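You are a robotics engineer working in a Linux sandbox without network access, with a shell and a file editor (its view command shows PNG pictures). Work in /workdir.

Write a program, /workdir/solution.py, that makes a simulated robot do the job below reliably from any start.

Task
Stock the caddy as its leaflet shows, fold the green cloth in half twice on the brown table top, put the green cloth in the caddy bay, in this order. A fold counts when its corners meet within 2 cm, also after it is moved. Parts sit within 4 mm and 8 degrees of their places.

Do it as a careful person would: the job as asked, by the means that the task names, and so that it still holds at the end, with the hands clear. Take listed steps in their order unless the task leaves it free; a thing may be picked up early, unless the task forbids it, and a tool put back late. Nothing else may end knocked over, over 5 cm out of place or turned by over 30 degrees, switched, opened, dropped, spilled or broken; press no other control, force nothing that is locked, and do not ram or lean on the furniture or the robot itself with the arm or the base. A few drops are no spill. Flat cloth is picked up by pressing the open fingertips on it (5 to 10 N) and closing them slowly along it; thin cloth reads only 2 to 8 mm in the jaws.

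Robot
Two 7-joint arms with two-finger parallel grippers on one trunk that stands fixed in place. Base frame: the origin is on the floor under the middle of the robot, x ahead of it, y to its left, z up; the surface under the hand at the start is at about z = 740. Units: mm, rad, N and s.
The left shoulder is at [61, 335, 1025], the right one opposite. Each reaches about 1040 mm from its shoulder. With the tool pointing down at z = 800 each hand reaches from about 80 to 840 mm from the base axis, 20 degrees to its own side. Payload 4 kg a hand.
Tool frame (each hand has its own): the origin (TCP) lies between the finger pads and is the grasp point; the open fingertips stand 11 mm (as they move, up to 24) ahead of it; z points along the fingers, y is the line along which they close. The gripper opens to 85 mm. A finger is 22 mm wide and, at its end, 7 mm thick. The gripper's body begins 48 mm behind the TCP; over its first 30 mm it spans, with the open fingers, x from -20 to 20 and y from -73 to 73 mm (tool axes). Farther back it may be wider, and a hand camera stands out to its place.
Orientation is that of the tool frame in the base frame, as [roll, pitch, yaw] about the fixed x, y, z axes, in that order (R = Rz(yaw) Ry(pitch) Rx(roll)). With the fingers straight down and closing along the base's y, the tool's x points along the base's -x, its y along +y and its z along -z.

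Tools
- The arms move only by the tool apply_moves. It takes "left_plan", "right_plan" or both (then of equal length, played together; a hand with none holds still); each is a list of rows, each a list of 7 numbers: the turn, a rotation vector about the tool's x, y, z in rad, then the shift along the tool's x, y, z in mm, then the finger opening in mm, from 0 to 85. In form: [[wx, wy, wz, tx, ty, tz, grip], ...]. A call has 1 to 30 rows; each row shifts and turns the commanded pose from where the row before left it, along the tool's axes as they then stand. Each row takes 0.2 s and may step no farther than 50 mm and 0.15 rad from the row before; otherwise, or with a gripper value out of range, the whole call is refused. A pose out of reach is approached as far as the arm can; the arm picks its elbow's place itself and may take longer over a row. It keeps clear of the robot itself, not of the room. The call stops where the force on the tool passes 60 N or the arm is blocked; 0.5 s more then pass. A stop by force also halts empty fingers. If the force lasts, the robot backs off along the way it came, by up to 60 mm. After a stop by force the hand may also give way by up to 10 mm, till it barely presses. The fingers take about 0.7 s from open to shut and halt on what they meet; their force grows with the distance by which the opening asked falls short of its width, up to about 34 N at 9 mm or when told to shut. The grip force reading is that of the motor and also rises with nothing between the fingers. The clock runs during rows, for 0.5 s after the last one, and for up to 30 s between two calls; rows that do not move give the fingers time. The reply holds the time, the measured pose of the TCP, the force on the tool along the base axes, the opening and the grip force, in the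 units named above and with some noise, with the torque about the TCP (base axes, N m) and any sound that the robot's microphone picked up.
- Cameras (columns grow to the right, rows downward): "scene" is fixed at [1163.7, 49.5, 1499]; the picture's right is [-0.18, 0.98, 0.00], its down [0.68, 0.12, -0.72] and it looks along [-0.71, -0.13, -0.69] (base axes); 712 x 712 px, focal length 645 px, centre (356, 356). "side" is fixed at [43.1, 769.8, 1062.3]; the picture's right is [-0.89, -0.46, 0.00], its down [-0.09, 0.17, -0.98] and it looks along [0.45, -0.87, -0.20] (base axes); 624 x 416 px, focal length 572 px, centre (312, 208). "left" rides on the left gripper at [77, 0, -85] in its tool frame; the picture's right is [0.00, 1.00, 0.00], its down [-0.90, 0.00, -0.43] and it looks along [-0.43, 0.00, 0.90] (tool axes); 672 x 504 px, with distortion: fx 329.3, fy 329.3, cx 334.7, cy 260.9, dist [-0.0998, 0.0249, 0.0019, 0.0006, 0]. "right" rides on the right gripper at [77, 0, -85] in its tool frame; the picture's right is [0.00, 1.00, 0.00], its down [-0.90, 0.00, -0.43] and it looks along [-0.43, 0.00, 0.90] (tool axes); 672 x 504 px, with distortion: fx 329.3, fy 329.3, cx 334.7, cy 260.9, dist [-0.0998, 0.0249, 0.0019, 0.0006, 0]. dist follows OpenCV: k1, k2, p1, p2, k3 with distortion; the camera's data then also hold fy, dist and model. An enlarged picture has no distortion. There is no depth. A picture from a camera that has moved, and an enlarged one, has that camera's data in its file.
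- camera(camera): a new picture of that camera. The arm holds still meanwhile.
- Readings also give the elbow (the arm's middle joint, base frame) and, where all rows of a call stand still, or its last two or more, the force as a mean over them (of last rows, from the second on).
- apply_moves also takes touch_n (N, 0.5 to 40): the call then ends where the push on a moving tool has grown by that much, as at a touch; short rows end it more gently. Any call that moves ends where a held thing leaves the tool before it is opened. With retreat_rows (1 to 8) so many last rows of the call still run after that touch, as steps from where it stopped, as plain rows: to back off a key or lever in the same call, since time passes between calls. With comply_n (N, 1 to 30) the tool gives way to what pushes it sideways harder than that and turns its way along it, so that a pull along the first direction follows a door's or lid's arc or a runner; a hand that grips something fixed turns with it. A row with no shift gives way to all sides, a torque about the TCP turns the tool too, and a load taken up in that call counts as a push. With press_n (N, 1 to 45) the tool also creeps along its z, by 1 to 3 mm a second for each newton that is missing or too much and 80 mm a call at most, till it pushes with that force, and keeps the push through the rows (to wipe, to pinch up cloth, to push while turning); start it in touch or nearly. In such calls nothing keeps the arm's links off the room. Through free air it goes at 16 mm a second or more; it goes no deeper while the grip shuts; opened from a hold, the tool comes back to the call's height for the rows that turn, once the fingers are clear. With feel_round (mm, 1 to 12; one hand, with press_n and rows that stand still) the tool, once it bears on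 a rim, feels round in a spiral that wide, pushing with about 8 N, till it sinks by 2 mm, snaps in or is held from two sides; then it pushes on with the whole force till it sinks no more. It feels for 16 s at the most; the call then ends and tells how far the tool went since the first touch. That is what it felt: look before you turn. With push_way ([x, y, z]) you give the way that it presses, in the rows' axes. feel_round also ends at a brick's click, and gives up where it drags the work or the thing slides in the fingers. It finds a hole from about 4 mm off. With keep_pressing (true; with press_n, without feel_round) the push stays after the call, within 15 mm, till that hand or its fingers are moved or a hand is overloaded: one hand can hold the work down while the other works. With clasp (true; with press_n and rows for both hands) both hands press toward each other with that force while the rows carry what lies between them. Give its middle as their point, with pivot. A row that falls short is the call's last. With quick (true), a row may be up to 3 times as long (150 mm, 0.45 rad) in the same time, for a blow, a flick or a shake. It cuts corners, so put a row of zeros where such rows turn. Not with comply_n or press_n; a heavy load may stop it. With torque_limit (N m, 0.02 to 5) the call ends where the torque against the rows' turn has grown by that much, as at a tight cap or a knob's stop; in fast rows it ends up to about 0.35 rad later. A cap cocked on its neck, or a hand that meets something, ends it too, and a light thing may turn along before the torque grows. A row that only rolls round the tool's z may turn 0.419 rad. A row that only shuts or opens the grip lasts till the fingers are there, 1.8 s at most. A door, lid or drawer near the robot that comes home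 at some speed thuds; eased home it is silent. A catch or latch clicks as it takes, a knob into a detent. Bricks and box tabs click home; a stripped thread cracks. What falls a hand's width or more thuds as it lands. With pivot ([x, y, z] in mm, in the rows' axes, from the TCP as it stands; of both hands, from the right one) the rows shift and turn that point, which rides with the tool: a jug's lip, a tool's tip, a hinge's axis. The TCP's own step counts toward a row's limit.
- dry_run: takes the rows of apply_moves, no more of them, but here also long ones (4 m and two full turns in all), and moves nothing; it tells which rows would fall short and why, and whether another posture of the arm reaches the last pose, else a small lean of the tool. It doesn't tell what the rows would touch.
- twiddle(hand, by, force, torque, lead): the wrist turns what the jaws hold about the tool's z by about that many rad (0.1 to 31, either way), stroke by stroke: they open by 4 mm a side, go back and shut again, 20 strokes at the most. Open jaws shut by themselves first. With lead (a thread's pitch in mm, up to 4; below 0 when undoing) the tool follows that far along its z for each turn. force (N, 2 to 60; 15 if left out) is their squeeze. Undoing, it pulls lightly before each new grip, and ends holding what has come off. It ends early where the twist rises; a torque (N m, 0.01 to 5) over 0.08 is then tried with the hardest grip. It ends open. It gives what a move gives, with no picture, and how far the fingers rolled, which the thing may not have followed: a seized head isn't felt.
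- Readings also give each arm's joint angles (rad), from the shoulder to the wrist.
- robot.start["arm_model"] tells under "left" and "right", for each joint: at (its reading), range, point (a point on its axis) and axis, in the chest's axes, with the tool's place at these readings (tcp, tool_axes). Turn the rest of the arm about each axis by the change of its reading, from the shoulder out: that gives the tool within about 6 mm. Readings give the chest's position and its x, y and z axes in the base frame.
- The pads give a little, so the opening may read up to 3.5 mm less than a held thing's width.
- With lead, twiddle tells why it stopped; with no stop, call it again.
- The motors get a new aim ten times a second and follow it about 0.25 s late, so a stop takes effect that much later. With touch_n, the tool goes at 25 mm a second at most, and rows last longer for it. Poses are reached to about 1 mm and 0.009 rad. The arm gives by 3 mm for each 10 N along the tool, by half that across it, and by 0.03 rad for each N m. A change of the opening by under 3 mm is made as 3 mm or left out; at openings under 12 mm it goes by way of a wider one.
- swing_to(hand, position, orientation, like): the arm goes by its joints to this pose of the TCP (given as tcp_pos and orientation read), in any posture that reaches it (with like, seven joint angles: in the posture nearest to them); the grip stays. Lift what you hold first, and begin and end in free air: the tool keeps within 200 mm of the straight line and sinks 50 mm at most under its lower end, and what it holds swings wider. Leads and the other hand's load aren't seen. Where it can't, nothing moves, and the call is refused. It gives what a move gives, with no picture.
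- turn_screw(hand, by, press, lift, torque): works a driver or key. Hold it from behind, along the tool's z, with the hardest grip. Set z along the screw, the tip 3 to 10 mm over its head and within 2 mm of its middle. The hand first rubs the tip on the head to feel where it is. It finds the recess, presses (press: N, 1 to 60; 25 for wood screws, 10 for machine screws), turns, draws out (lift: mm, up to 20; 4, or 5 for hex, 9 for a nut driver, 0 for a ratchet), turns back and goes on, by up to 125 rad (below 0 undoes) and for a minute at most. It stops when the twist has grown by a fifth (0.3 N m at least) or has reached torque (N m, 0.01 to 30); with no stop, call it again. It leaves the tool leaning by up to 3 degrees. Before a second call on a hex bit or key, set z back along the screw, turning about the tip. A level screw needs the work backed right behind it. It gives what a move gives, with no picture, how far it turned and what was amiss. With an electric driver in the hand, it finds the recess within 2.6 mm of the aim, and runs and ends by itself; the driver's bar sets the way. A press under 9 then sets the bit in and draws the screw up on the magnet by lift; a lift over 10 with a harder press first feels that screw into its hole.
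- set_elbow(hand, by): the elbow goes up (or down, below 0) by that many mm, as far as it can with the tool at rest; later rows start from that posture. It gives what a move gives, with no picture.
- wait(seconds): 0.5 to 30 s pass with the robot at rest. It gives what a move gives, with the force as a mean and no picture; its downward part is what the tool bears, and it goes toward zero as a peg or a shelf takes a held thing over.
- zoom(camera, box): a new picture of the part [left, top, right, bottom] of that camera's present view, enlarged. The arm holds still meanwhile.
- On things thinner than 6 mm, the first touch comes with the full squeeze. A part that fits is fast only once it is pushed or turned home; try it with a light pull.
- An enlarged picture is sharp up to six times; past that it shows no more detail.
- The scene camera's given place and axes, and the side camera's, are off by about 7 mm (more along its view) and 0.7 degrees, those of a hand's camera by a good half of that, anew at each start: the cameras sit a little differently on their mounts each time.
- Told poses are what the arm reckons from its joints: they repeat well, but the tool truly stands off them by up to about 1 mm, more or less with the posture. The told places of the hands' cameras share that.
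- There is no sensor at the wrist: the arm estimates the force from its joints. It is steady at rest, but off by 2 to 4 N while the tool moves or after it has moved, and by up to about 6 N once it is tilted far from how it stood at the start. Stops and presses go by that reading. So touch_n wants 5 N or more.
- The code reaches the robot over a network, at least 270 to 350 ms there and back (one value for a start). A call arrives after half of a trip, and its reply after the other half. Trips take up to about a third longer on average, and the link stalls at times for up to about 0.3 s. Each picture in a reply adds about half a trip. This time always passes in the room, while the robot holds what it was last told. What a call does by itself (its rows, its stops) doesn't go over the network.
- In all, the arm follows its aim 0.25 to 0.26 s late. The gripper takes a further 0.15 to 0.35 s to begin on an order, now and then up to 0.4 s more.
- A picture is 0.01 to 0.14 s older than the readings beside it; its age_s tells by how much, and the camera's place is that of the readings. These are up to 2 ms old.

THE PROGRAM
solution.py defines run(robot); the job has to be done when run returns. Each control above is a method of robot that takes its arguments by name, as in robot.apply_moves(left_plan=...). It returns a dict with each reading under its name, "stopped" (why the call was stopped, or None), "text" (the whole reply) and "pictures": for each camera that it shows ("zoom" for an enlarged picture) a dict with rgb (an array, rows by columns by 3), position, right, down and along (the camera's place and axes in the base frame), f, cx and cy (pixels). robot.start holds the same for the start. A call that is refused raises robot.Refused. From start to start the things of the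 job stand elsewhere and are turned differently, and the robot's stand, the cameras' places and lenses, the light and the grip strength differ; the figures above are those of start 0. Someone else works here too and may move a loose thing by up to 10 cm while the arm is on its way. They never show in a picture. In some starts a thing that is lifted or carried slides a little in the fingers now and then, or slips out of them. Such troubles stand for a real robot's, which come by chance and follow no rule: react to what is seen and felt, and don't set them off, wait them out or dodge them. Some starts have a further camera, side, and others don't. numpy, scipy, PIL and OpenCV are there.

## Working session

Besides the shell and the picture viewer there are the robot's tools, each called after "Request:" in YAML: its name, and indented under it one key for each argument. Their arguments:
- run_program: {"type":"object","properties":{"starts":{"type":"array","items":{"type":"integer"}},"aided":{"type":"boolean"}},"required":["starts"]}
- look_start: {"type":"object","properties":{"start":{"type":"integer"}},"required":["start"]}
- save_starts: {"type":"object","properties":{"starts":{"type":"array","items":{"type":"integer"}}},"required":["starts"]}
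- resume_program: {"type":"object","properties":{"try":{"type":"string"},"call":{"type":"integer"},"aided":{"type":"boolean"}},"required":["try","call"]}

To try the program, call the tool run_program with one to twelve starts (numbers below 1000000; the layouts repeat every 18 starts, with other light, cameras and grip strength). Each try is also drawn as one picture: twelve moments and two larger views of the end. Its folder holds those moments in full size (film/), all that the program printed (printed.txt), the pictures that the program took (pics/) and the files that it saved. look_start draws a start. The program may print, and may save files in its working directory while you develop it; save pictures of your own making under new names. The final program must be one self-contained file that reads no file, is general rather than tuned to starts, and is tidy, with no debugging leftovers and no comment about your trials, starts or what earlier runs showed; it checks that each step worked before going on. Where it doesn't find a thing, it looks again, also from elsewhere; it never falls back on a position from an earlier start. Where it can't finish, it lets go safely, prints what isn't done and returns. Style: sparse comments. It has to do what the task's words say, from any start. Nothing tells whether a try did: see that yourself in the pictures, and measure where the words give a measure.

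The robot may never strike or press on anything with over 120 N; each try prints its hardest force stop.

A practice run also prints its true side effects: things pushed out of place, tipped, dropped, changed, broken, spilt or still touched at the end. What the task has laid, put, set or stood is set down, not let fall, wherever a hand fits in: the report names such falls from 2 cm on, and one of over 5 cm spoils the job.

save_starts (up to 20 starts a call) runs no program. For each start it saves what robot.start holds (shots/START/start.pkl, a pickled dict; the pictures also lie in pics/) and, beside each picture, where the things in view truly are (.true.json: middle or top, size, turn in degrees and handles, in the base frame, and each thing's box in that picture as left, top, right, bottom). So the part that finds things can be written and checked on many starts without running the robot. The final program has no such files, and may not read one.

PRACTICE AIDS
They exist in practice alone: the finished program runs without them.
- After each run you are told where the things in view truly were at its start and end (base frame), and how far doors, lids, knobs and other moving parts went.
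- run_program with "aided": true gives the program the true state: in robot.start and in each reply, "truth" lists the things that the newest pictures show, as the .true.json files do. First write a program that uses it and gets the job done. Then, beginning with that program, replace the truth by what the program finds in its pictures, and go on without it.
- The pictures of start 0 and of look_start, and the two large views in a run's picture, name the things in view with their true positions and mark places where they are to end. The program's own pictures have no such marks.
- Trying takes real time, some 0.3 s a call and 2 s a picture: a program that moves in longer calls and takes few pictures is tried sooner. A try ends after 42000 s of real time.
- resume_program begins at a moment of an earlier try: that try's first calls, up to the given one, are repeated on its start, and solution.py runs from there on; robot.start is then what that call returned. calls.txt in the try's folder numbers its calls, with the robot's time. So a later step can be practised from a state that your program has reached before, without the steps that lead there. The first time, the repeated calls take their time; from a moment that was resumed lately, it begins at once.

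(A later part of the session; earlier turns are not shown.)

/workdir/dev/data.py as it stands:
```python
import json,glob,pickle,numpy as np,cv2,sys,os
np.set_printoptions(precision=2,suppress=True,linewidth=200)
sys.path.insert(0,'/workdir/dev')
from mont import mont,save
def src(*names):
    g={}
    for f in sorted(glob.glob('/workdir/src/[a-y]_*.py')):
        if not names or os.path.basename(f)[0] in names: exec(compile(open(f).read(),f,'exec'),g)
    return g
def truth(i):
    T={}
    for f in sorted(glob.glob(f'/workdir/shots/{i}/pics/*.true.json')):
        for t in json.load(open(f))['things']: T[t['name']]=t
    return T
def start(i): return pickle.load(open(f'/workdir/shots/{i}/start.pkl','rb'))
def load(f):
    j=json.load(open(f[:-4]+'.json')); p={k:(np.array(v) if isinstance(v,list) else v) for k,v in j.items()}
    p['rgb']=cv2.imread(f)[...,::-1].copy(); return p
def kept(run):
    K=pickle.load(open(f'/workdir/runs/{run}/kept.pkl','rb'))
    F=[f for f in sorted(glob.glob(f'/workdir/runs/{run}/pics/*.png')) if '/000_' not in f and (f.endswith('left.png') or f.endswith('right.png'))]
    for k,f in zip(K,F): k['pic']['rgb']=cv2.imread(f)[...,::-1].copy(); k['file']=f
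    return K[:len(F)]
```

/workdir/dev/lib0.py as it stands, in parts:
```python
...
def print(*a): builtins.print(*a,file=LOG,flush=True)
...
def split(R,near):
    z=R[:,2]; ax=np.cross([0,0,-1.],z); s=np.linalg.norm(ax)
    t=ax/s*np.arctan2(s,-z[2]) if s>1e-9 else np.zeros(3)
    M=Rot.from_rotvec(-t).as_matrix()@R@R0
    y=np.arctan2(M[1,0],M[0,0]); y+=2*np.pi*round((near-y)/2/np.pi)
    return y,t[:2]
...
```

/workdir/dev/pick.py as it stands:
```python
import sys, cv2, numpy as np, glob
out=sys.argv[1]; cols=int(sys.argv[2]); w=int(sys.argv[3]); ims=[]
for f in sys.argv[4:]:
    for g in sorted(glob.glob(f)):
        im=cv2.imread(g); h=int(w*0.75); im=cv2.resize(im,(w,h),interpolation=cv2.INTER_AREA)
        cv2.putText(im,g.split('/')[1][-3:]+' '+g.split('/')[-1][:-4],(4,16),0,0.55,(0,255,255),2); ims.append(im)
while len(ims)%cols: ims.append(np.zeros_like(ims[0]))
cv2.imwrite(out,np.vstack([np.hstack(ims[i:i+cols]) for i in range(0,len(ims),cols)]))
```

```bash
cd /workdir; ls runs | tail -5; ls runs/*062* 2>/dev/null | head -30; cat dev/t119.py; cat dev/t111.py; cat dev/r062.txt | head -20
```

```text
062_start560
062_start561
062_start589
062_start590
062_start613
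runs/062_start546:
calls.txt
film
film.png
pics
printed.txt
solution.py

runs/062_start547:
calls.txt
film
film.png
pics
printed.txt
solution.py

runs/062_start548:
calls.txt
film
film.png
pics
printed.txt
solution.py

runs/062_start549:
calls.txt
film
film.png
pics
printed.txt
import sys; sys.path.insert(0,'dev')
from data import *
g=src(); g['note']=lambda *a:None; globals().update(g)
ims=[];lab=[]
for r in sorted(sum((glob.glob(f'runs/{a}_*') for a in sys.argv[1:]),[])):
    found=[]
    for f in sorted(glob.glob(r+'/pics/*left.png'))[4:]:
        v=View(load(f),None,85); p=spot_cloth([v])
        if p is None or v.told[2]<1030: continue
        try: s=Sheet(v,p,744)
        except Exception: continue
        if 24000<s.area<36000: found.append((v,s))
    if not found: continue
    for v,s in (found[0],found[-1]):
        c=s.corners(s.turn())[2]; a=unit(s.edge(s.centre+70*Y,X)-s.edge(s.centre-40*Y,X)); i=np.cross(a,Z)
        p,q=np.meshgrid(np.arange(15,-65,-0.35),np.arange(15,-65,-0.35),indexing='ij')
        im=v.sample(at(c,744)+p[...,None]*i+q[...,None]*a).astype(np.uint8).copy()
        cv2.circle(im,(43,43),57,(255,255,0),1)
        ims.append(im); lab.append(r[-3:])
save('dev/a.png',mont(ims,8,1,lab))
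import sys,re,ast,itertools; sys.path.insert(0,'dev')
from data import *
g=src(); g['note']=lambda *a:None; globals().update(g)
from scipy.ndimage import gaussian_filter1d
def bay_corners(r):
    n=int(r.split('start')[1]); run=r[5:8]
    if os.path.exists(f'dev/r{run}.txt'):
        for l in open(f'dev/r{run}.txt'):
            v=list(map(float,l.split()))
            if int(v[0])==n: return np.array(v[13:25]).reshape(4,3)
    if os.path.exists(r+'/log.txt'):
        for l in open(r+'/log.txt'):
            if l.startswith('bay [['): return np.array(ast.literal_eval(re.match(r'(\w+) (\[\[.*\]\]) \[',l)[2]),float)
def crease(r):
    f=sorted(glob.glob(r+'/pics/*right.png'))[-1]
    v=View(load(f),None,85)
    cells=grid((300,-600),(900,0),3,752); gr=largest((v.sample(cells,v.tone('green'))*v.shows(cells))>0.5); M=cells[gr>0].mean(0)
    s=Sheet(v,M,749,160); P=s.points
    way=unit(X-Y); c=P[np.argpartition(P@way,-12)[-12:]].mean(0)+1.8*way
    i=np.linspace(s.edge(c-30*X+40*Y,-Y),s.edge(c-120*X+40*Y,-Y),2); a=unit(i[0]-i[1]); out=np.cross(Z,a)
    t=np.arange(-6,42,.25); d=np.arange(12,24.)
    L=v.sample(c-t[None,:,None]*a+d[:,None,None]*out+3*Z,v.shades)[...,1].mean(0)
    sl=gaussian_filter1d(L,3,order=1); sl[t<6]=-9
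    k=np.argmax(sl)
    return v,M,c,a,out,t[k],sl[k]*10
if __name__=='__main__':
    ims=[];lab=[];R=[]
    for r in sorted(sum((glob.glob(f'runs/{a}_*') for a in sys.argv[1:]),[])):
        try: v,M,c,a,out,gp,q=crease(r)
        except Exception as e: print(r,e); continue
        B=bay_corners(r)
        if B is None: continue
        f=lambda p:np.array([-p@out,p@a])
        D=f(B[:2].mean(0)-B[2:].mean(0)); own=max(np.linalg.norm(p-q) for p in B for q in B)
        row=[gp,own,*D,*f(B[0]-B[3]),*f(B[1]-B[2]),*f(B[0]-B[1]),*f(B[3]-B[2])]; R.append(row)
        print(r[5:8],r[-3:],'%2d'%(int(r[-3:])%18),' '.join('%5.1f'%x for x in row))
        p,q=np.meshgrid(np.arange(-15,45,.3),np.arange(-15,60,.3),indexing='ij')
        im=v.sample(c+3*Z+p[...,None]*out-q[...,None]*a).astype(np.uint8).copy()
        for x in (0,gp): cv2.line(im,(int((x+15)/.3),20),(int((x+15)/.3),44),(255,0,0),1)
        ims.append(im); lab.append(r[5:8]+' '+r[-3:]+' %.0f'%gp)
    print('           crease own   u     s  | inner     | outer     | c0-c1     | c3-c2')
    R=np.array(R); print('          ',' '.join('%5.1f'%x for x in R.mean(0))); print('          ',' '.join('%5.1f'%x for x in R.std(0)))
    np.save('dev/t111.npy',R); save('dev/a.png',mont(ims,min(8,max(4,len(ims)//3)),1,lab))
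546 521 -358 -83 388 -313 767 395 -380 800 402 -436 779 645 -270 747 637 -276 752 637 -273 747 632 -274 749
547 538 -224 -89 409 -167 767 410 -232 800 412 -289 779 670 -150 749 659 -153 752 662 -154 747 658 -155 749
548 556 -333 -90 430 -273 767 429 -339 800 428 -396 779 687 -257 750 677 -261 752 684 -264 747 679 -263 749
549 604 -321 -92 478 -256 767 476 -324 800 473 -379 779 732 -245 748 725 -253 752 728 -253 747 724 -254 749
550 553 -318 -89 423 -262 767 425 -328 800 427 -384 779 681 -233 747 674 -240 753 676 -240 747 670 -241 748
551 550 -361 -89 421 -304 767 423 -370 800 424 -425 779 678 -280 748 668 -286 753 672 -284 747 666 -284 748
555 571 -254 90 699 -314 767 698 -249 800 699 -193 779 626 -172 747 624 -183 752 620 -182 747 616 -184 749
560 558 -338 87 682 -404 767 686 -339 800 689 -283 779 621 -259 747 613 -267 754 614 -266 747 608 -266 749
561 586 -272 98 720 -314 767 711 -248 800 703 -194 779 636 -186 747 629 -195 750 625 -195 747 621 -197 749
589 600 -366 -93 476 -299 767 472 -364 800 470 -422 779 735 -299 749 726 -302 753 733 -302 747 728 -303 749
590 668 -265 -90 541 -205 767 539 -271 800 541 -328 779 801 -196 748 792 -199 751 792 -196 747 788 -197 748
613 617 -213 -86 486 -162 767 490 -228 800 493 -284 779 745 -134 749 736 -136 752 740 -135 747 737 -135 749
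```

```bash
cd /workdir; sed -n 1294,1312p solution.py; cat dev/x25.py; cat dev/final.sh
```

```text
            raise Mishap("the flat cloth and the table's edge could not be measured")
        self.note_edge(*edge)
        return Sheet(view, self.place), corners

    def measure(self, layers):
        """The folded cloth's outline and corners, once it is seen to have the size that so many layers make."""
        for height in (320, 360, 420):
            sheet = Sheet(self.find(height), self.place, TABLE + 4)
            corners = sheet.corners(self.turn)
            if np.isfinite(corners).all() and 0.85 < sheet.area * layers / CLOTH.prod() < 1.25:
                return sheet, corners
        raise Failed(f'the cloth does not lie in {layers} even layers')

    def retried(self, step, tries=4):
        """Runs a step that takes hold of the cloth; after a mishap it lets go and begins it again."""
        for left_over in reversed(range(tries)):
            try:
                return step(left_over)
            except Mishap:
import glob
s=''.join(open(f).read() for f in sorted(glob.glob('src/[a-y]_*.py')))+open('dev/shim.py').read()
def rep(a,b):
    global s
    assert s.count(a)==1,a; s=s.replace(a,b)
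rep("        self.measure(4)\n","        _, C = self.measure(4)\n        left.look_at(C[2], self.turn + np.pi, 220)\n")
rep("        rig.go(paths, step=20)\n","        rig.go(paths, step=20)\n        note('taut', [(a.width, a.read('contact_force')) for a in paths])\n")
compile(s,'s','exec'); open('solution.py','w').write(s)
#!/bin/bash
cd /workdir; OUT=${1:-solution.py}
cat src/[a-y]_*.py | grep -v '#dev$' | sed 's/except Mishap as mishap:/except Mishap:/' | python3 -c "
import re,sys
s=re.sub(r'\n{4,}','\n\n\n',sys.stdin.read()); s=re.sub(r'\n+(# -{20,})',r'\n\n\n\1',s); compile(s,'s','exec'); sys.stdout.write(s.rstrip()+'\n')" > $OUT; wc -l $OUT
```

```bash
cd /workdir; for s in 546 548 550 560; do echo == $s; ls runs/062_start$s/pics | tr '\n' ' ' | sed 's/\.png//g; s/[0-9a-z_]*\.json//g'; echo; done; head -5 runs/062_start546/calls.txt | cut -c1-250; python3 dev/t119.py 062; cp dev/a.png dev/b.png; python3 dev/t111.py 062
```

```text
== 546
 000_left  000_right  000_scene  000_side  006_right  008_right  011_right  014_right  016_right  021_right  024_right  030_right  033_right  035_right  040_right  045_right  048_right  050_right  053_right  055_right  060_right  070_right  073_right  075_right  078_right  080_right  085_right  087_right  093_right  095_right  098_right  102_right  105_right  110_right  113_scene  114_side  116_left  118_left  121_left  124_left  125_right  141_left  143_left  147_right  157_left  170_left  172_left  181_left  185_right  194_right  201_right 
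== 548
 000_left  000_right  000_scene  000_side  006_right  008_right  011_right  014_right  016_right  021_right  027_right  029_right  032_right  035_right  037_right  042_right  047_right  050_right  052_right  055_right  057_right  062_right  065_right  071_right  073_right  075_right  080_right  083_right  089_right  091_right  094_right  098_right  101_right  106_right  109_scene  110_side  112_left  114_left  117_left  120_left  121_right  137_left  140_left  143_right  154_left  166_left  168_left  177_left  181_right  190_right  197_right 
== 550
 000_left  000_right  000_scene  000_side  006_right  008_right  011_right  014_right  016_right  021_right  024_right  030_right  032_right  035_right  040_right  042_right  049_right  051_right  054_right  059_right  062_right  068_right  071_scene  072_side  074_left  077_left  080_left  084_left  085_right  101_left  103_left  107_right  118_left  131_left  133_left  142_left  151_left  155_right  164_right  171_right 
== 560
 000_left  000_right  000_scene  000_side  006_right  008_right  011_right  014_right  016_right  021_right  024_right  030_right  032_right  035_right  040_right  044_right  047_right  053_right  056_right  058_right  063_right  066_right  068_right  074_right  077_scene  078_side  080_left  083_left  085_left  089_left  090_right  107_left  109_left  113_right  123_left  136_left  138_left  147_left  151_right  160_right  167_right 
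1 11.5 s swing_to
2 15.8 s swing_to
3 17.9 s apply_moves
4 18.2 s camera
5 22.2 s apply_moves
062 546  6  22.5  13.7   0.7   6.5  -1.6  13.5   3.0  -0.5  -4.5   9.0   0.1  -5.1
062 547  7  13.0  13.0  -2.2   5.0  -2.8  12.7  -1.5  -2.8  -1.0  11.4   0.3  -4.1
062 548  8  28.8  11.0  -4.5   0.7  -5.6   8.3  -3.4  -6.8  -3.5  10.2  -1.3  -4.9
062 549  9  14.2  12.1  -4.1   3.1  -7.7   9.2  -0.4  -3.0  -6.9   8.1   0.4  -4.1
062 550 10  14.8  13.6  -3.1   5.1  -5.9  12.2  -0.4  -2.0  -5.6   8.1  -0.1  -6.1
062 551 11  24.5  12.7  -0.3   4.1  -1.8  12.5   1.3  -4.3  -4.1  10.9  -1.1  -5.9
062 555 15   6.5  15.7  -3.8   8.0  -9.5  12.4   1.9   3.7 -10.3   4.4   1.1  -4.3
062 560  2   9.2  14.9  -2.3   6.3  -5.4  13.7   0.9  -1.1  -7.0   8.9  -0.7  -6.0
062 561  3  10.2  18.7  -3.1  10.5  -7.2  17.1   0.9   3.9  -7.1   8.9   1.0  -4.4
062 589 13  27.8  10.3  -2.0   0.1  -3.8   7.1  -0.2  -7.0  -2.8   9.1   0.9  -5.0
062 590 14  16.8  13.0   2.0   6.3   1.0  13.0   3.0  -0.4  -1.6   9.3   0.4  -4.1
062 613  1  25.5   9.7   0.2   2.0  -0.3   8.1   0.6  -4.1  -1.2   9.1  -0.3  -3.0
           crease own   u     s  | inner     | outer     | c0-c1     | c3-c2
            17.8  13.2  -1.9   4.8  -4.2  11.7   0.5  -2.0  -4.6   8.9   0.1  -4.8
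             7.4   2.4   2.0   2.9   3.1   2.8   1.7   3.3   2.7   1.7   0.7   0.9
```

View /workdir/dev/b.png

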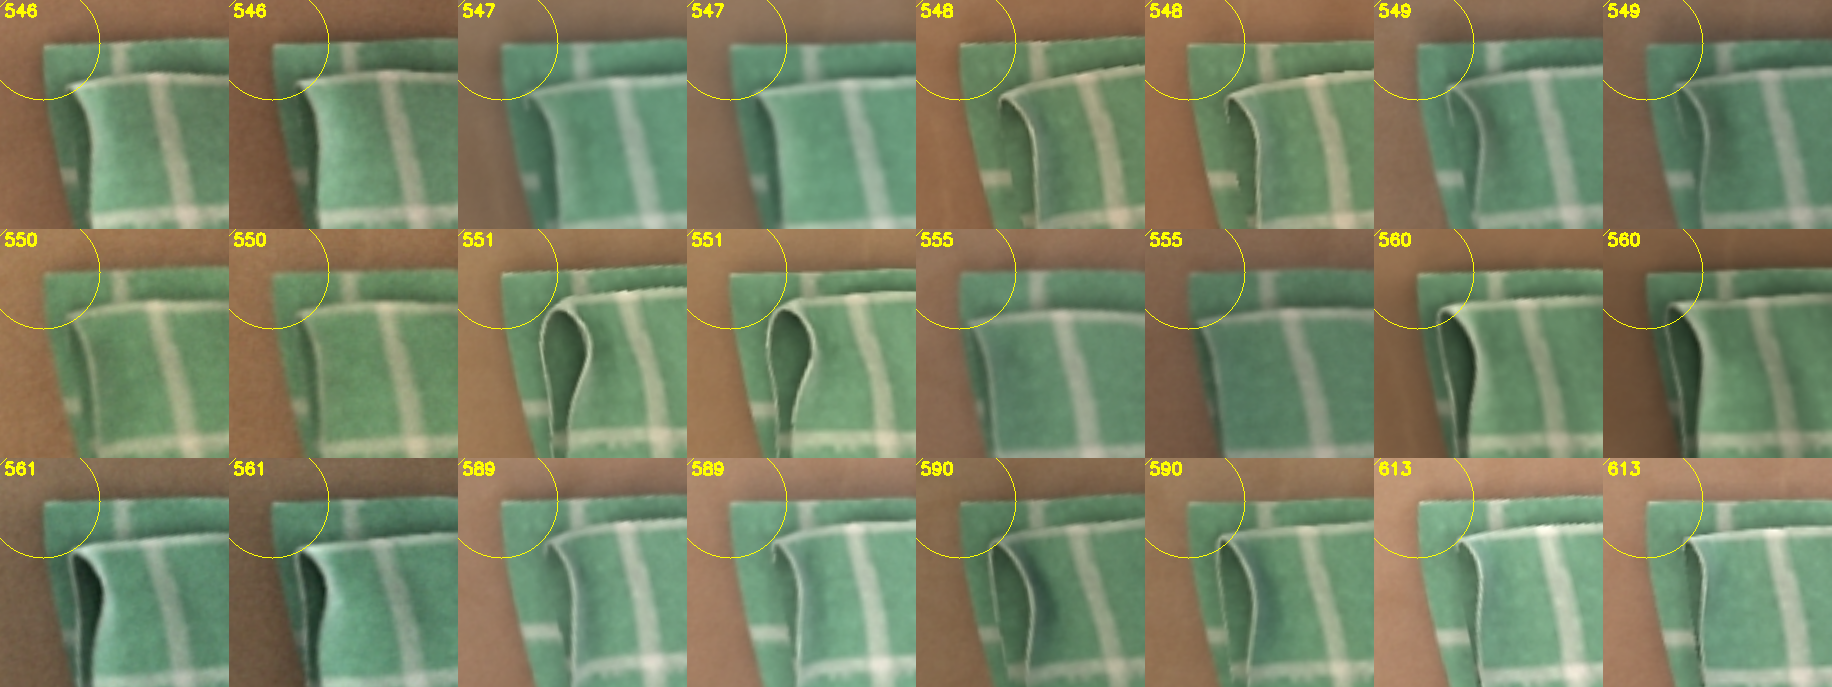

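```bash
cd /workdir; python3 dev/pick.py dev/b.png 8 236 runs/062_start546/pics/0{14,16,21,24,30,33,35,40,45,48,50,53,55,60,70,73,75,78,80,85,87,93,95,98}_right.png runs/062_start548/pics/0{14,16,21,27,29,32,35,37,42,47,50,52,55,57,62,65,71,73,75,80,83,89,91,94}_right.png; python3 dev/t111.py 054 055 058 059 062 > dev/pool.txt; cat dev/pool.txt
```

```text
054 486  0  16.2  14.2   2.9   7.2   0.8  14.0   5.1   0.3  -3.9   8.6   0.3  -5.1
054 487  1  28.8  12.2   6.6   0.4   3.6   6.7   9.5  -5.9  -4.0  11.4   1.9  -1.2
054 488  2  18.2  14.0   0.9   5.5   0.6  14.0   1.1  -3.0  -1.3  11.0  -0.8  -6.0
054 489  3  11.0   9.6  -2.2   1.3  -2.3   8.3  -2.0  -5.6  -2.0   9.2  -1.7  -4.7
054 490  4  19.2  14.0   1.5   5.0   0.0  13.0   3.0  -3.0  -4.0  12.0  -1.0  -4.0
054 491  5  10.8  13.6  -1.8   6.7  -4.7  12.6   1.1   0.9  -3.0   9.4   2.8  -2.3
054 492  6  14.5  14.6  -0.1   8.4  -4.1  13.8   4.0   2.9  -8.4   6.7  -0.2  -4.1
054 493  7  11.0  18.1  -0.4   9.8  -2.2  17.9   1.4   1.7  -2.9   9.9   0.7  -6.3
054 494  8  18.0  16.9  -0.3   8.1  -3.7  16.4   3.0  -0.2  -6.2  10.5   0.5  -6.1
054 495  9  21.5  17.1   5.0   9.3   2.7  16.8   7.4   1.9  -2.4  10.5   2.3  -4.4
054 496 10  16.8  19.5  -0.2  10.6  -1.6  19.3   1.2   1.9  -3.6  11.5  -0.7  -6.0
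054 497 11  10.0  19.1   1.5  11.0  -1.0  18.9   4.0   3.1  -5.6   9.9  -0.6  -6.0
055 498 12  22.8  10.1   1.5   0.1   0.7   7.0   2.3  -6.9  -2.4   8.9  -0.8  -5.0
055 499 13  15.0  11.2   0.4   3.5  -0.6  11.2   1.5  -4.2  -2.8  10.4  -0.6  -5.0
055 500 14  21.8   9.9   3.5   4.7  -0.2   8.1   7.2   1.3  -3.3   7.3   4.1   0.6
055 501 15  14.5  10.5  -1.1   3.7  -3.9   9.5   1.8  -2.2  -5.0   8.6   0.6  -3.1
055 502 16  23.2  11.0   2.1   1.9  -0.4   9.0   4.7  -5.3  -3.3  10.2   1.7  -4.1
055 503 17  16.0  12.6   0.6   6.5  -2.9  12.3   4.1   0.6  -6.3   8.6   0.7  -3.1
055 504  0  20.0  12.7   2.2   2.8   0.8  11.0   3.6  -5.3  -4.2  11.3  -1.4  -4.9
055 505  1  21.2  11.2   1.6   1.4  -0.4   7.1   3.7  -4.3  -4.2  10.4  -0.1  -1.0
055 506  2  18.2  16.2   1.9   6.9  -0.1  16.0   3.9  -2.2  -3.4  10.2   0.5  -8.0
055 507  3  15.8  14.2   3.2   6.9   2.3  13.8   4.1   0.0  -2.2   7.7  -0.5  -6.1
055 508  4  13.2  10.2  -1.1  -0.2  -3.7   6.0   1.5  -6.5  -3.9   9.2   1.2  -3.4
055 509  5  15.5  11.2   1.4   5.9  -0.2  11.0   3.1   0.8  -1.4   8.1   1.9  -2.1
058 534 12   9.0  14.8  -2.8   5.9  -5.4  13.7  -0.2  -2.0  -5.8  10.7  -0.6  -5.0
058 535 13  18.0  11.6  -5.0   0.4  -7.2   7.8  -2.8  -7.1  -5.2   9.9  -0.9  -5.0
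058 536 14  19.8  11.6  -0.4   1.5  -0.3  10.0  -0.5  -7.0  -1.3  11.1  -1.4  -5.9
058 537 15   8.8  15.9  -6.6   4.6 -10.7  11.7  -2.6  -2.5  -7.4   7.9   0.6  -6.3
058 538 16  16.2  14.4  -5.1   5.4  -8.1  11.9  -2.0  -1.0  -5.1   7.9   1.1  -5.0
058 539 17  11.8  14.2  -4.2   6.1  -7.4  12.1  -1.0   0.1  -6.0   7.9   0.4  -4.1
058 540  0  12.0  14.9  -1.9   5.5  -4.1  14.2   0.3  -3.1  -5.2   9.3  -0.7  -8.0
058 541  1  23.8  10.8  -2.0   0.1  -5.7   4.4   1.7  -4.1  -7.5   7.6  -0.1  -1.0
058 542  2  13.2  14.8  -3.7   5.2  -6.3  13.3  -1.2  -2.9  -5.5   9.3  -0.4  -7.0
058 543  3  14.8  13.5  -5.9   3.1 -10.2   8.8  -1.7  -2.7  -7.5   7.1   1.0  -4.4
058 544  4  14.8  12.8  -4.6   3.1  -8.9   9.2  -0.4  -3.0  -8.1   7.1   0.3  -5.1
058 545  5   6.0  15.0  -6.2   5.5  -9.4  11.6  -3.1  -0.5  -5.7   9.0   0.5  -3.1
059 552 12  14.8  15.9  -2.2   8.0  -5.3  14.9   1.0   1.0  -4.2   8.9   2.1  -5.0
059 553 13  12.2  12.2  -2.5   4.3  -5.8  10.7   0.8  -2.1  -6.1   7.8   0.4  -5.1
059 554 14  14.2  14.4  -5.1   5.4  -4.9  13.4  -5.2  -2.6   1.0  13.0   0.8  -3.1
059 556 16  16.2  14.6  -0.6   6.5  -3.2  14.2   1.9  -1.1  -5.5   9.3  -0.3  -6.0
059 557 17  19.2  16.7  -0.6   7.7  -4.2  16.0   2.9  -0.5  -7.4   9.5  -0.3  -7.1
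059 558  0   9.8  14.0  -5.8   3.9 -10.2   9.5  -1.4  -1.7  -8.1   4.9   0.6  -6.3
059 559  1  30.0  15.1  -6.9   6.4  -8.7  12.2  -5.1   0.6   0.2  10.4   3.8  -1.2
059 562  4  16.0  11.7  -0.5   4.6  -2.7  11.4   1.8  -2.2  -6.0   8.8  -1.6  -4.9
059 563  5  20.0  13.1  -4.2   3.8  -7.5  10.7  -0.9  -3.0  -5.5  10.8   1.1  -3.0
059 572 14  12.2  10.8  -1.2   4.3  -4.1  10.0   1.8  -1.4  -5.7   7.2   0.2  -4.1
059 577  1   7.8  14.2  -4.1   7.9  -5.7  13.0  -2.4   2.7  -0.5   9.5   2.9  -0.8
059 595  1  17.2  11.4   1.3   4.8   0.8  11.1   1.7  -1.5  -0.4  10.4   0.5  -2.2
062 546  6  22.5  13.7   0.7   6.5  -1.6  13.5   3.0  -0.5  -4.5   9.0   0.1  -5.1
062 547  7  13.0  13.0  -2.2   5.0  -2.8  12.7  -1.5  -2.8  -1.0  11.4   0.3  -4.1
062 548  8  28.8  11.0  -4.5   0.7  -5.6   8.3  -3.4  -6.8  -3.5  10.2  -1.3  -4.9
062 549  9  14.2  12.1  -4.1   3.1  -7.7   9.2  -0.4  -3.0  -6.9   8.1   0.4  -4.1
062 550 10  14.8  13.6  -3.1   5.1  -5.9  12.2  -0.4  -2.0  -5.6   8.1  -0.1  -6.1
062 551 11  24.5  12.7  -0.3   4.1  -1.8  12.5   1.3  -4.3  -4.1  10.9  -1.1  -5.9
062 555 15   6.5  15.7  -3.8   8.0  -9.5  12.4   1.9   3.7 -10.3   4.4   1.1  -4.3
062 560  2   9.2  14.9  -2.3   6.3  -5.4  13.7   0.9  -1.1  -7.0   8.9  -0.7  -6.0
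062 561  3  10.2  18.7  -3.1  10.5  -7.2  17.1   0.9   3.9  -7.1   8.9   1.0  -4.4
062 589 13  27.8  10.3  -2.0   0.1  -3.8   7.1  -0.2  -7.0  -2.8   9.1   0.9  -5.0
062 590 14  16.8  13.0   2.0   6.3   1.0  13.0   3.0  -0.4  -1.6   9.3   0.4  -4.1
062 613  1  25.5   9.7   0.2   2.0  -0.3   8.1   0.6  -4.1  -1.2   9.1  -0.3  -3.0
           crease own   u     s  | inner     | outer     | c0-c1     | c3-c2
            16.4  13.5  -1.2   5.0  -3.6  11.8   1.2  -1.9  -4.4   9.2   0.4  -4.4
             5.6   2.4   3.0   2.8   3.6   3.2   2.8   2.9   2.4   1.6   1.2   1.8
```

View /workdir/dev/b.png

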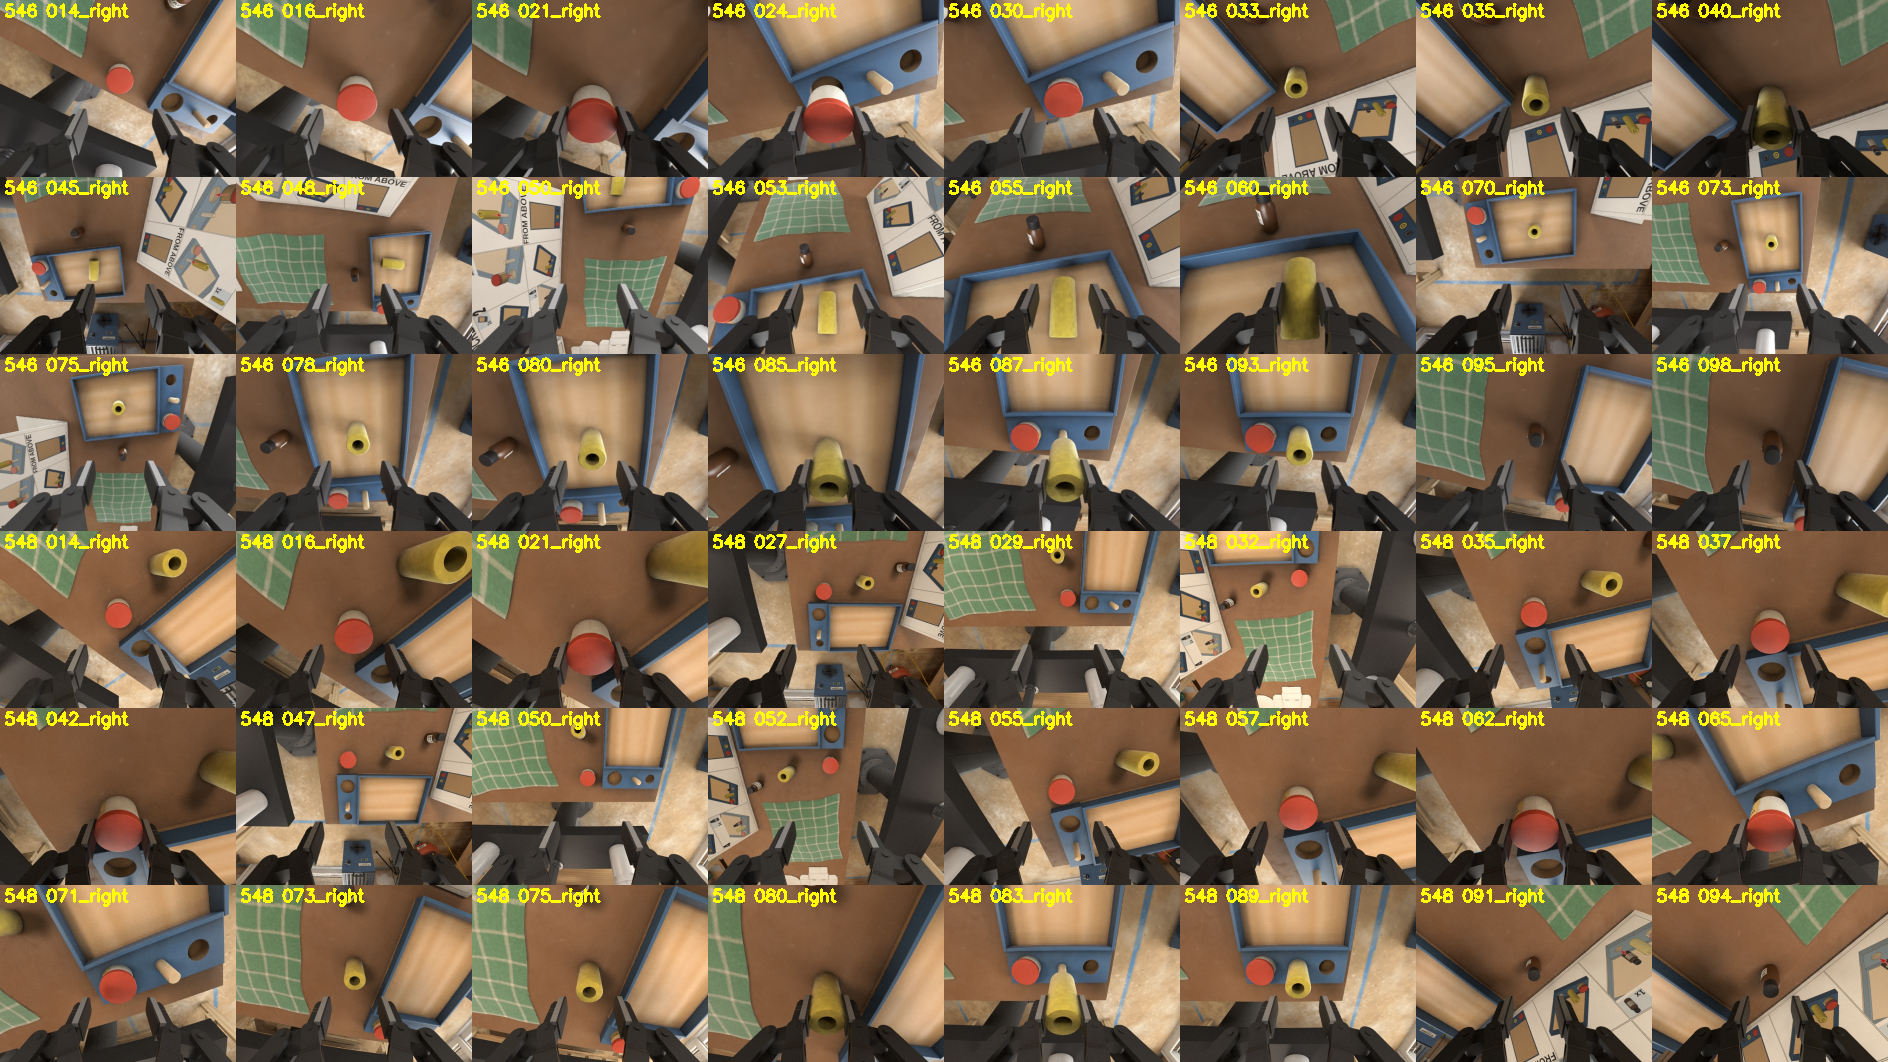

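```bash
cd /workdir; cat > dev/t130.py <<'E'
import numpy as np
R=np.array([list(map(float,l.split())) for l in open('dev/pool.txt') if l[:1]=='0'])
run,st,lay,cr,own,u,s=R[:,:7].T; inner=R[:,7:9]; outer=R[:,9:11]; c01=R[:,11:13]; c32=R[:,13:15]
A=np.c_[np.ones(len(R)),u,s]; k=np.linalg.lstsq(A,cr,rcond=None)[0]; res=cr-A@k; print('crease',k,res.std())
for name,v in dict(c01u=c01[:,0],c01s=c01[:,1],c32u=c32[:,0],c32s=c32[:,1]).items():
    print(name,np.corrcoef(v,res)[0,1].round(2))
A2=np.c_[A,c01,c32]; k2=np.linalg.lstsq(A2,cr,rcond=None)[0]; print(k2.round(2),(cr-A2@k2).std())
# centre every run on run 062's aim
U,S=u.copy(),s.copy()
for r in set(run):
    m=run==r; print(r,u[m].mean().round(1),s[m].mean().round(1),u[m].std().round(1),s[m].std().round(1),cr[m].mean().round(1))
aim={54:(3.5,2.5),55:(3.5,0),58:(-1.5,0),59:(0,0),62:(0,0)}
du=np.array([-aim[r][0] for r in run]); ds=np.array([-aim[r][1] for r in run])
print('centred',(u+du).mean(),(s+ds).mean(),(u+du).std(),(s+ds).std())
for a in (-3,-2,-1,0):
    row=[]
    for b in (0,1,2,3,4):
        d=np.c_[du+a,ds+b]
        o=np.maximum(np.linalg.norm(inner+d,axis=1),np.linalg.norm(outer+d,axis=1)); o=np.sqrt(o**2+9)
        c=cr+k[1]*d[:,0]+k[2]*d[:,1]
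        row.append('own>20 %2d >19 %2d cr>20 %2d |'%((o>20).sum(),(o>19).sum(),(c>20).sum()))
    print(a,*row)
for L in range(18):
    m=lay==L; print(L,(s+ds)[m].round(0),(u+du)[m].round(0),res[m].round(0))
E
python3 dev/t130.py; cat dev/t123.py | head -30; python3 dev/t123.py 059
```

```text
crease [21.99584199  0.76744798 -0.93075762] 4.509889208032861
c01u 0.23
c01s 0.29
c32u 0.2
c32s 0.11
[11.21  0.65 -1.06 -0.02  1.05  1.21 -0.24] 4.136548569393333
54.0 1.1 6.9 2.5 3.3 16.3
55.0 1.4 3.7 1.4 2.4 18.1
58.0 -4.0 3.9 1.8 2.1 14.0
59.0 -2.7 5.6 2.4 1.5 15.8
62.0 -1.9 4.8 2.0 2.9 17.8
centred -2.3283333333333336 4.485 2.0870307190413424 2.612395133461501
-3 own>20  1 >19  1 cr>20  8 | own>20  1 >19  3 cr>20  7 | own>20  3 >19  9 cr>20  7 | own>20  7 >19 11 cr>20  5 | own>20 11 >19 21 cr>20  4 |
-2 own>20  0 >19  1 cr>20  8 | own>20  1 >19  2 cr>20  8 | own>20  2 >19  6 cr>20  7 | own>20  6 >19  9 cr>20  7 | own>20  9 >19 14 cr>20  5 |
-1 own>20  0 >19  1 cr>20 10 | own>20  1 >19  2 cr>20  8 | own>20  1 >19  3 cr>20  7 | own>20  3 >19  8 cr>20  7 | own>20  7 >19 11 cr>20  7 |
0 own>20  0 >19  0 cr>20 12 | own>20  0 >19  1 cr>20 10 | own>20  1 >19  3 cr>20  8 | own>20  3 >19  6 cr>20  7 | own>20  6 >19  9 cr>20  7 |
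0 [5. 3. 6. 4.] [-1. -1. -0. -6.] [-1. -1. -3. -4.]
1 [-2.  1.  0.  6.  8.  5.  2.] [ 3. -2. -0. -7. -4.  1.  0.] [ 2. -1.  3. 19. -4. -1.  5.]
2 [3. 7. 5. 6.] [-3. -2. -2. -2.] [ 1.  1. -1. -5.]
3 [-1.  7.  3. 10.] [-6. -0. -4. -3.] [-8. -2.  0.  0.]
4 [ 2. -0.  3.  5.] [-2. -5. -3. -0.] [ 1. -8. -1. -1.]
5 [4. 6. 6. 4.] [-5. -2. -5. -4.] [-4. -2. -6.  5.]
6 [6. 6.] [-4.  1.] [0. 6.]
7 [7. 5.] [-4. -2.] [-2. -3.]
8 [6. 1.] [-4. -4.] [ 4. 11.]
9 [7. 3.] [ 2. -4.] [ 4. -2.]
10 [8. 5.] [-4. -3.] [ 5. -0.]
11 [8. 4.] [-2. -0.] [-3.  7.]
12 [0. 6. 8.] [-2. -1. -2.] [-0. -5.  2.]
13 [4. 0. 4. 0.] [-3. -4. -2. -2.] [-4.  0. -4.  7.]
14 [5. 2. 5. 4. 6.] [ 0.  1. -5. -1.  2.] [ 1. -0.  1. -5. -1.]
15 [4. 5. 8.] [-5. -5. -4.] [-3. -4. -5.]
16 [2. 5. 6.] [-1. -4. -1.] [1. 3. 1.]
17 [6. 6. 8.] [-3. -3. -1.] [-0. -1.  5.]
import sys,glob,re,ast,numpy as np
np.set_printoptions(precision=1,suppress=True,linewidth=220)
R=[]
for r in sorted(sum((glob.glob(f'runs/{a}_*') for a in sys.argv[1:]),[])):
    try: L=open(r+'/log.txt').read().splitlines()
    except Exception: continue
    P=[l for l in L if l.startswith('PLAN')]
    if not P or not any(l.startswith('fold2') for l in L): continue
    v=ast.literal_eval('['+P[-1][5:].replace('] [','], [')+']'); across=np.array(v[0]); inward=np.array([across[1],-across[0]])
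    tr=lambda t,k=0:np.array(ast.literal_eval(re.match(r'(\w+) (\[\[.*\]\]) \[',[l for l in L if l.startswith(t+' ')][k])[2]),float)
    f=lambda p:np.array([p[:2]@inward,p[:2]@across])
    T=tr('fold2'); F=tr('fold1')
    g=lambda T:max(np.linalg.norm(p-q) for p in T for q in T)
    S=T.copy(); S[:2,:2]+=-3.5*inward+0.5*across
    row=[np.linalg.norm(F[0]-F[1]),np.linalg.norm(F[2]-F[3]),*f(T[:2].mean(0)-T[2:].mean(0)),g(T),g(S)]
    R.append(row); print(r[5:8],r[-3:],'%2d'%(int(r[-3:])%18),' '.join('%5.1f'%x for x in row))
R=np.array(R); print('mean      ',' '.join('%5.1f'%x for x in R.mean(0))); print('sd        ',' '.join('%5.1f'%x for x in R.std(0)))
059 552 12  10.7   5.9  -9.9   1.9  12.4  15.9
059 553 13   9.9   7.3  -9.4  -1.6  14.0  17.4
059 554 14   9.6   6.8 -14.0  -4.6  18.2  21.5
059 556 16   9.6   6.8  -9.2   0.4  13.0  16.5
059 557 17  11.0   8.1  -6.5   2.4  10.9  13.8
059 558  0  10.4   5.9  -9.8   4.0  14.2  17.5
059 559  1   7.9   3.7 -12.8   1.1  15.3  18.8
059 562  4   9.5   5.5  -7.9  -4.7  14.3  17.1
059 563  5   9.5   6.8 -10.8   1.3  15.3  18.8
059 572 14   9.0   5.9  -8.8   1.1  12.3  15.8
059 577  1   7.5   3.7 -13.1  -0.5  15.1  18.5
059 595  1   7.3   4.4 -10.3  -5.2  14.0  16.6
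mean         9.3   5.9 -10.2  -0.4  14.1  17.4
sd           1.1   1.3   2.1   2.9   1.8   1.9
```

```bash
cd /workdir; cat dev/t73.py; python3 dev/t73.py 062; cat dev/x23.py
```

```text
import sys; sys.path.insert(0,'dev')
from data import *
g=src(); g['note']=lambda *a:None; globals().update(g)
ims=[];lab=[]
for r in sorted(glob.glob(f'runs/{sys.argv[1]}_*')):
    f=sorted(glob.glob(r+'/pics/*right.png'))[-1]
    v=View(load(f),None,85)
    cells=grid((300,-600),(900,0),3,752); gr=largest((v.sample(cells,v.tone('green'))*v.shows(cells))>0.5); M=cells[gr>0].mean(0)
    a,b=np.meshgrid(np.arange(120,-120,-0.55),np.arange(120,-120,-0.55),indexing='ij')
    im=v.sample(at(M,752)-a[...,None]*Y+b[...,None]*X).astype(np.uint8).copy()
    cv2.line(im,(5,425),(41,425),(255,255,0),2)
    ims.append(im); lab.append(r[-3:])
save('dev/a.png',mont(ims,4,1,lab))
import glob
s=''.join(open(f).read() for f in sorted(glob.glob('src/[a-y]_*.py')))+open('dev/shim.py').read()
def rep(a,b):
    global s
    assert s.count(a)==1,a; s=s.replace(a,b)
rep("        self.check_stowed()\n","        self.check_stowed()\n        experiment(self)\n")
rep("        self.measure(4)\n","        _, C = self.measure(4)\n        left.look_at(C[2], self.turn + np.pi, 220)\n")
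s+='''
from scipy.ndimage import gaussian_filter1d
def crease_gap(arm, caddy):
    across = heading(wrap(caddy.pose[2], np.pi)); left = np.cross(Z, across)
    v = arm.look_at(caddy.bay + 30 * across, np.pi, 280)
    sh = Sheet(v, caddy.bay, 749, 170); P = sh.points; way = unit(across - left)
    c = P[np.argpartition(P @ way, -12)[-12:]].mean(0) + 1.8 * way
    a = unit(sh.edge(c - 30 * across + 40 * left, -left) - sh.edge(c - 120 * across + 40 * left, -left)); out = np.cross(Z, a)
    t = np.arange(-6, 42, .25); d = np.arange(12, 24.)
    L = v.sample(c - t[None, :, None] * a + d[:, None, None] * out + 3 * Z, v.shades)[..., 1].mean(0)
    sl = gaussian_filter1d(L, 3, order=1); sl[t < 4] = -9; sl[t > 33] = -9
    return c, a, out, t[np.argmax(sl)]
def experiment(job):
    rig, arm, caddy = job.rig, job.rig.right, job.stocking.caddy
    k = min(CAD, key=lambda k: dist(CAD[k], {t['name']: t for t in rig.robot.start['truth']}.get('blue caddy', TRUTH(rig)['blue caddy'])['centre']))
    e, d = ((22, 14), (22, 32), (50, 14))[k % 3]
    note('VAR', k, e, d)
    arm.go(dict(grip=0))
    c, a, out, gap = crease_gap(arm, caddy); gaps(rig, 'S0'); note('GAP', c[:2].tolist(), a[:2].tolist(), gap)
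    first = gap
    for n, z in enumerate((9, 7.5, 6, 4.5, 3)):
        lean = -0.35 * a
        p = at(c - (gap + e) * a + d * out, Caddy.FLOOR + z + 3.8) + 10 * a
        arm.go(dict(tip=p + 60 * Z, lean=lean))
        arm.go(dict(tip=p + 15 * Z), dict(tip=p), step=10, rest=2)
        f0 = arm.read('contact_force'); z0 = arm.position[2] + 24 * arm.axes[2, 2] - 3.8 - 746
        arm.go(dict(tip=p + 8 * a), step=2, rest=2)
        note('STROKE', z, round(z0, 1), f0, arm.read('contact_force'))
        arm.go(dict(by=10 * Z), dict(by=40 * Z), step=15)
        c, a, out, gap = crease_gap(arm, caddy); gaps(rig, f'S{n + 1}'); note('GAP', c[:2].tolist(), a[:2].tolist(), gap)
'''
compile(s,'s','exec'); open('solution.py','w').write(s)
```

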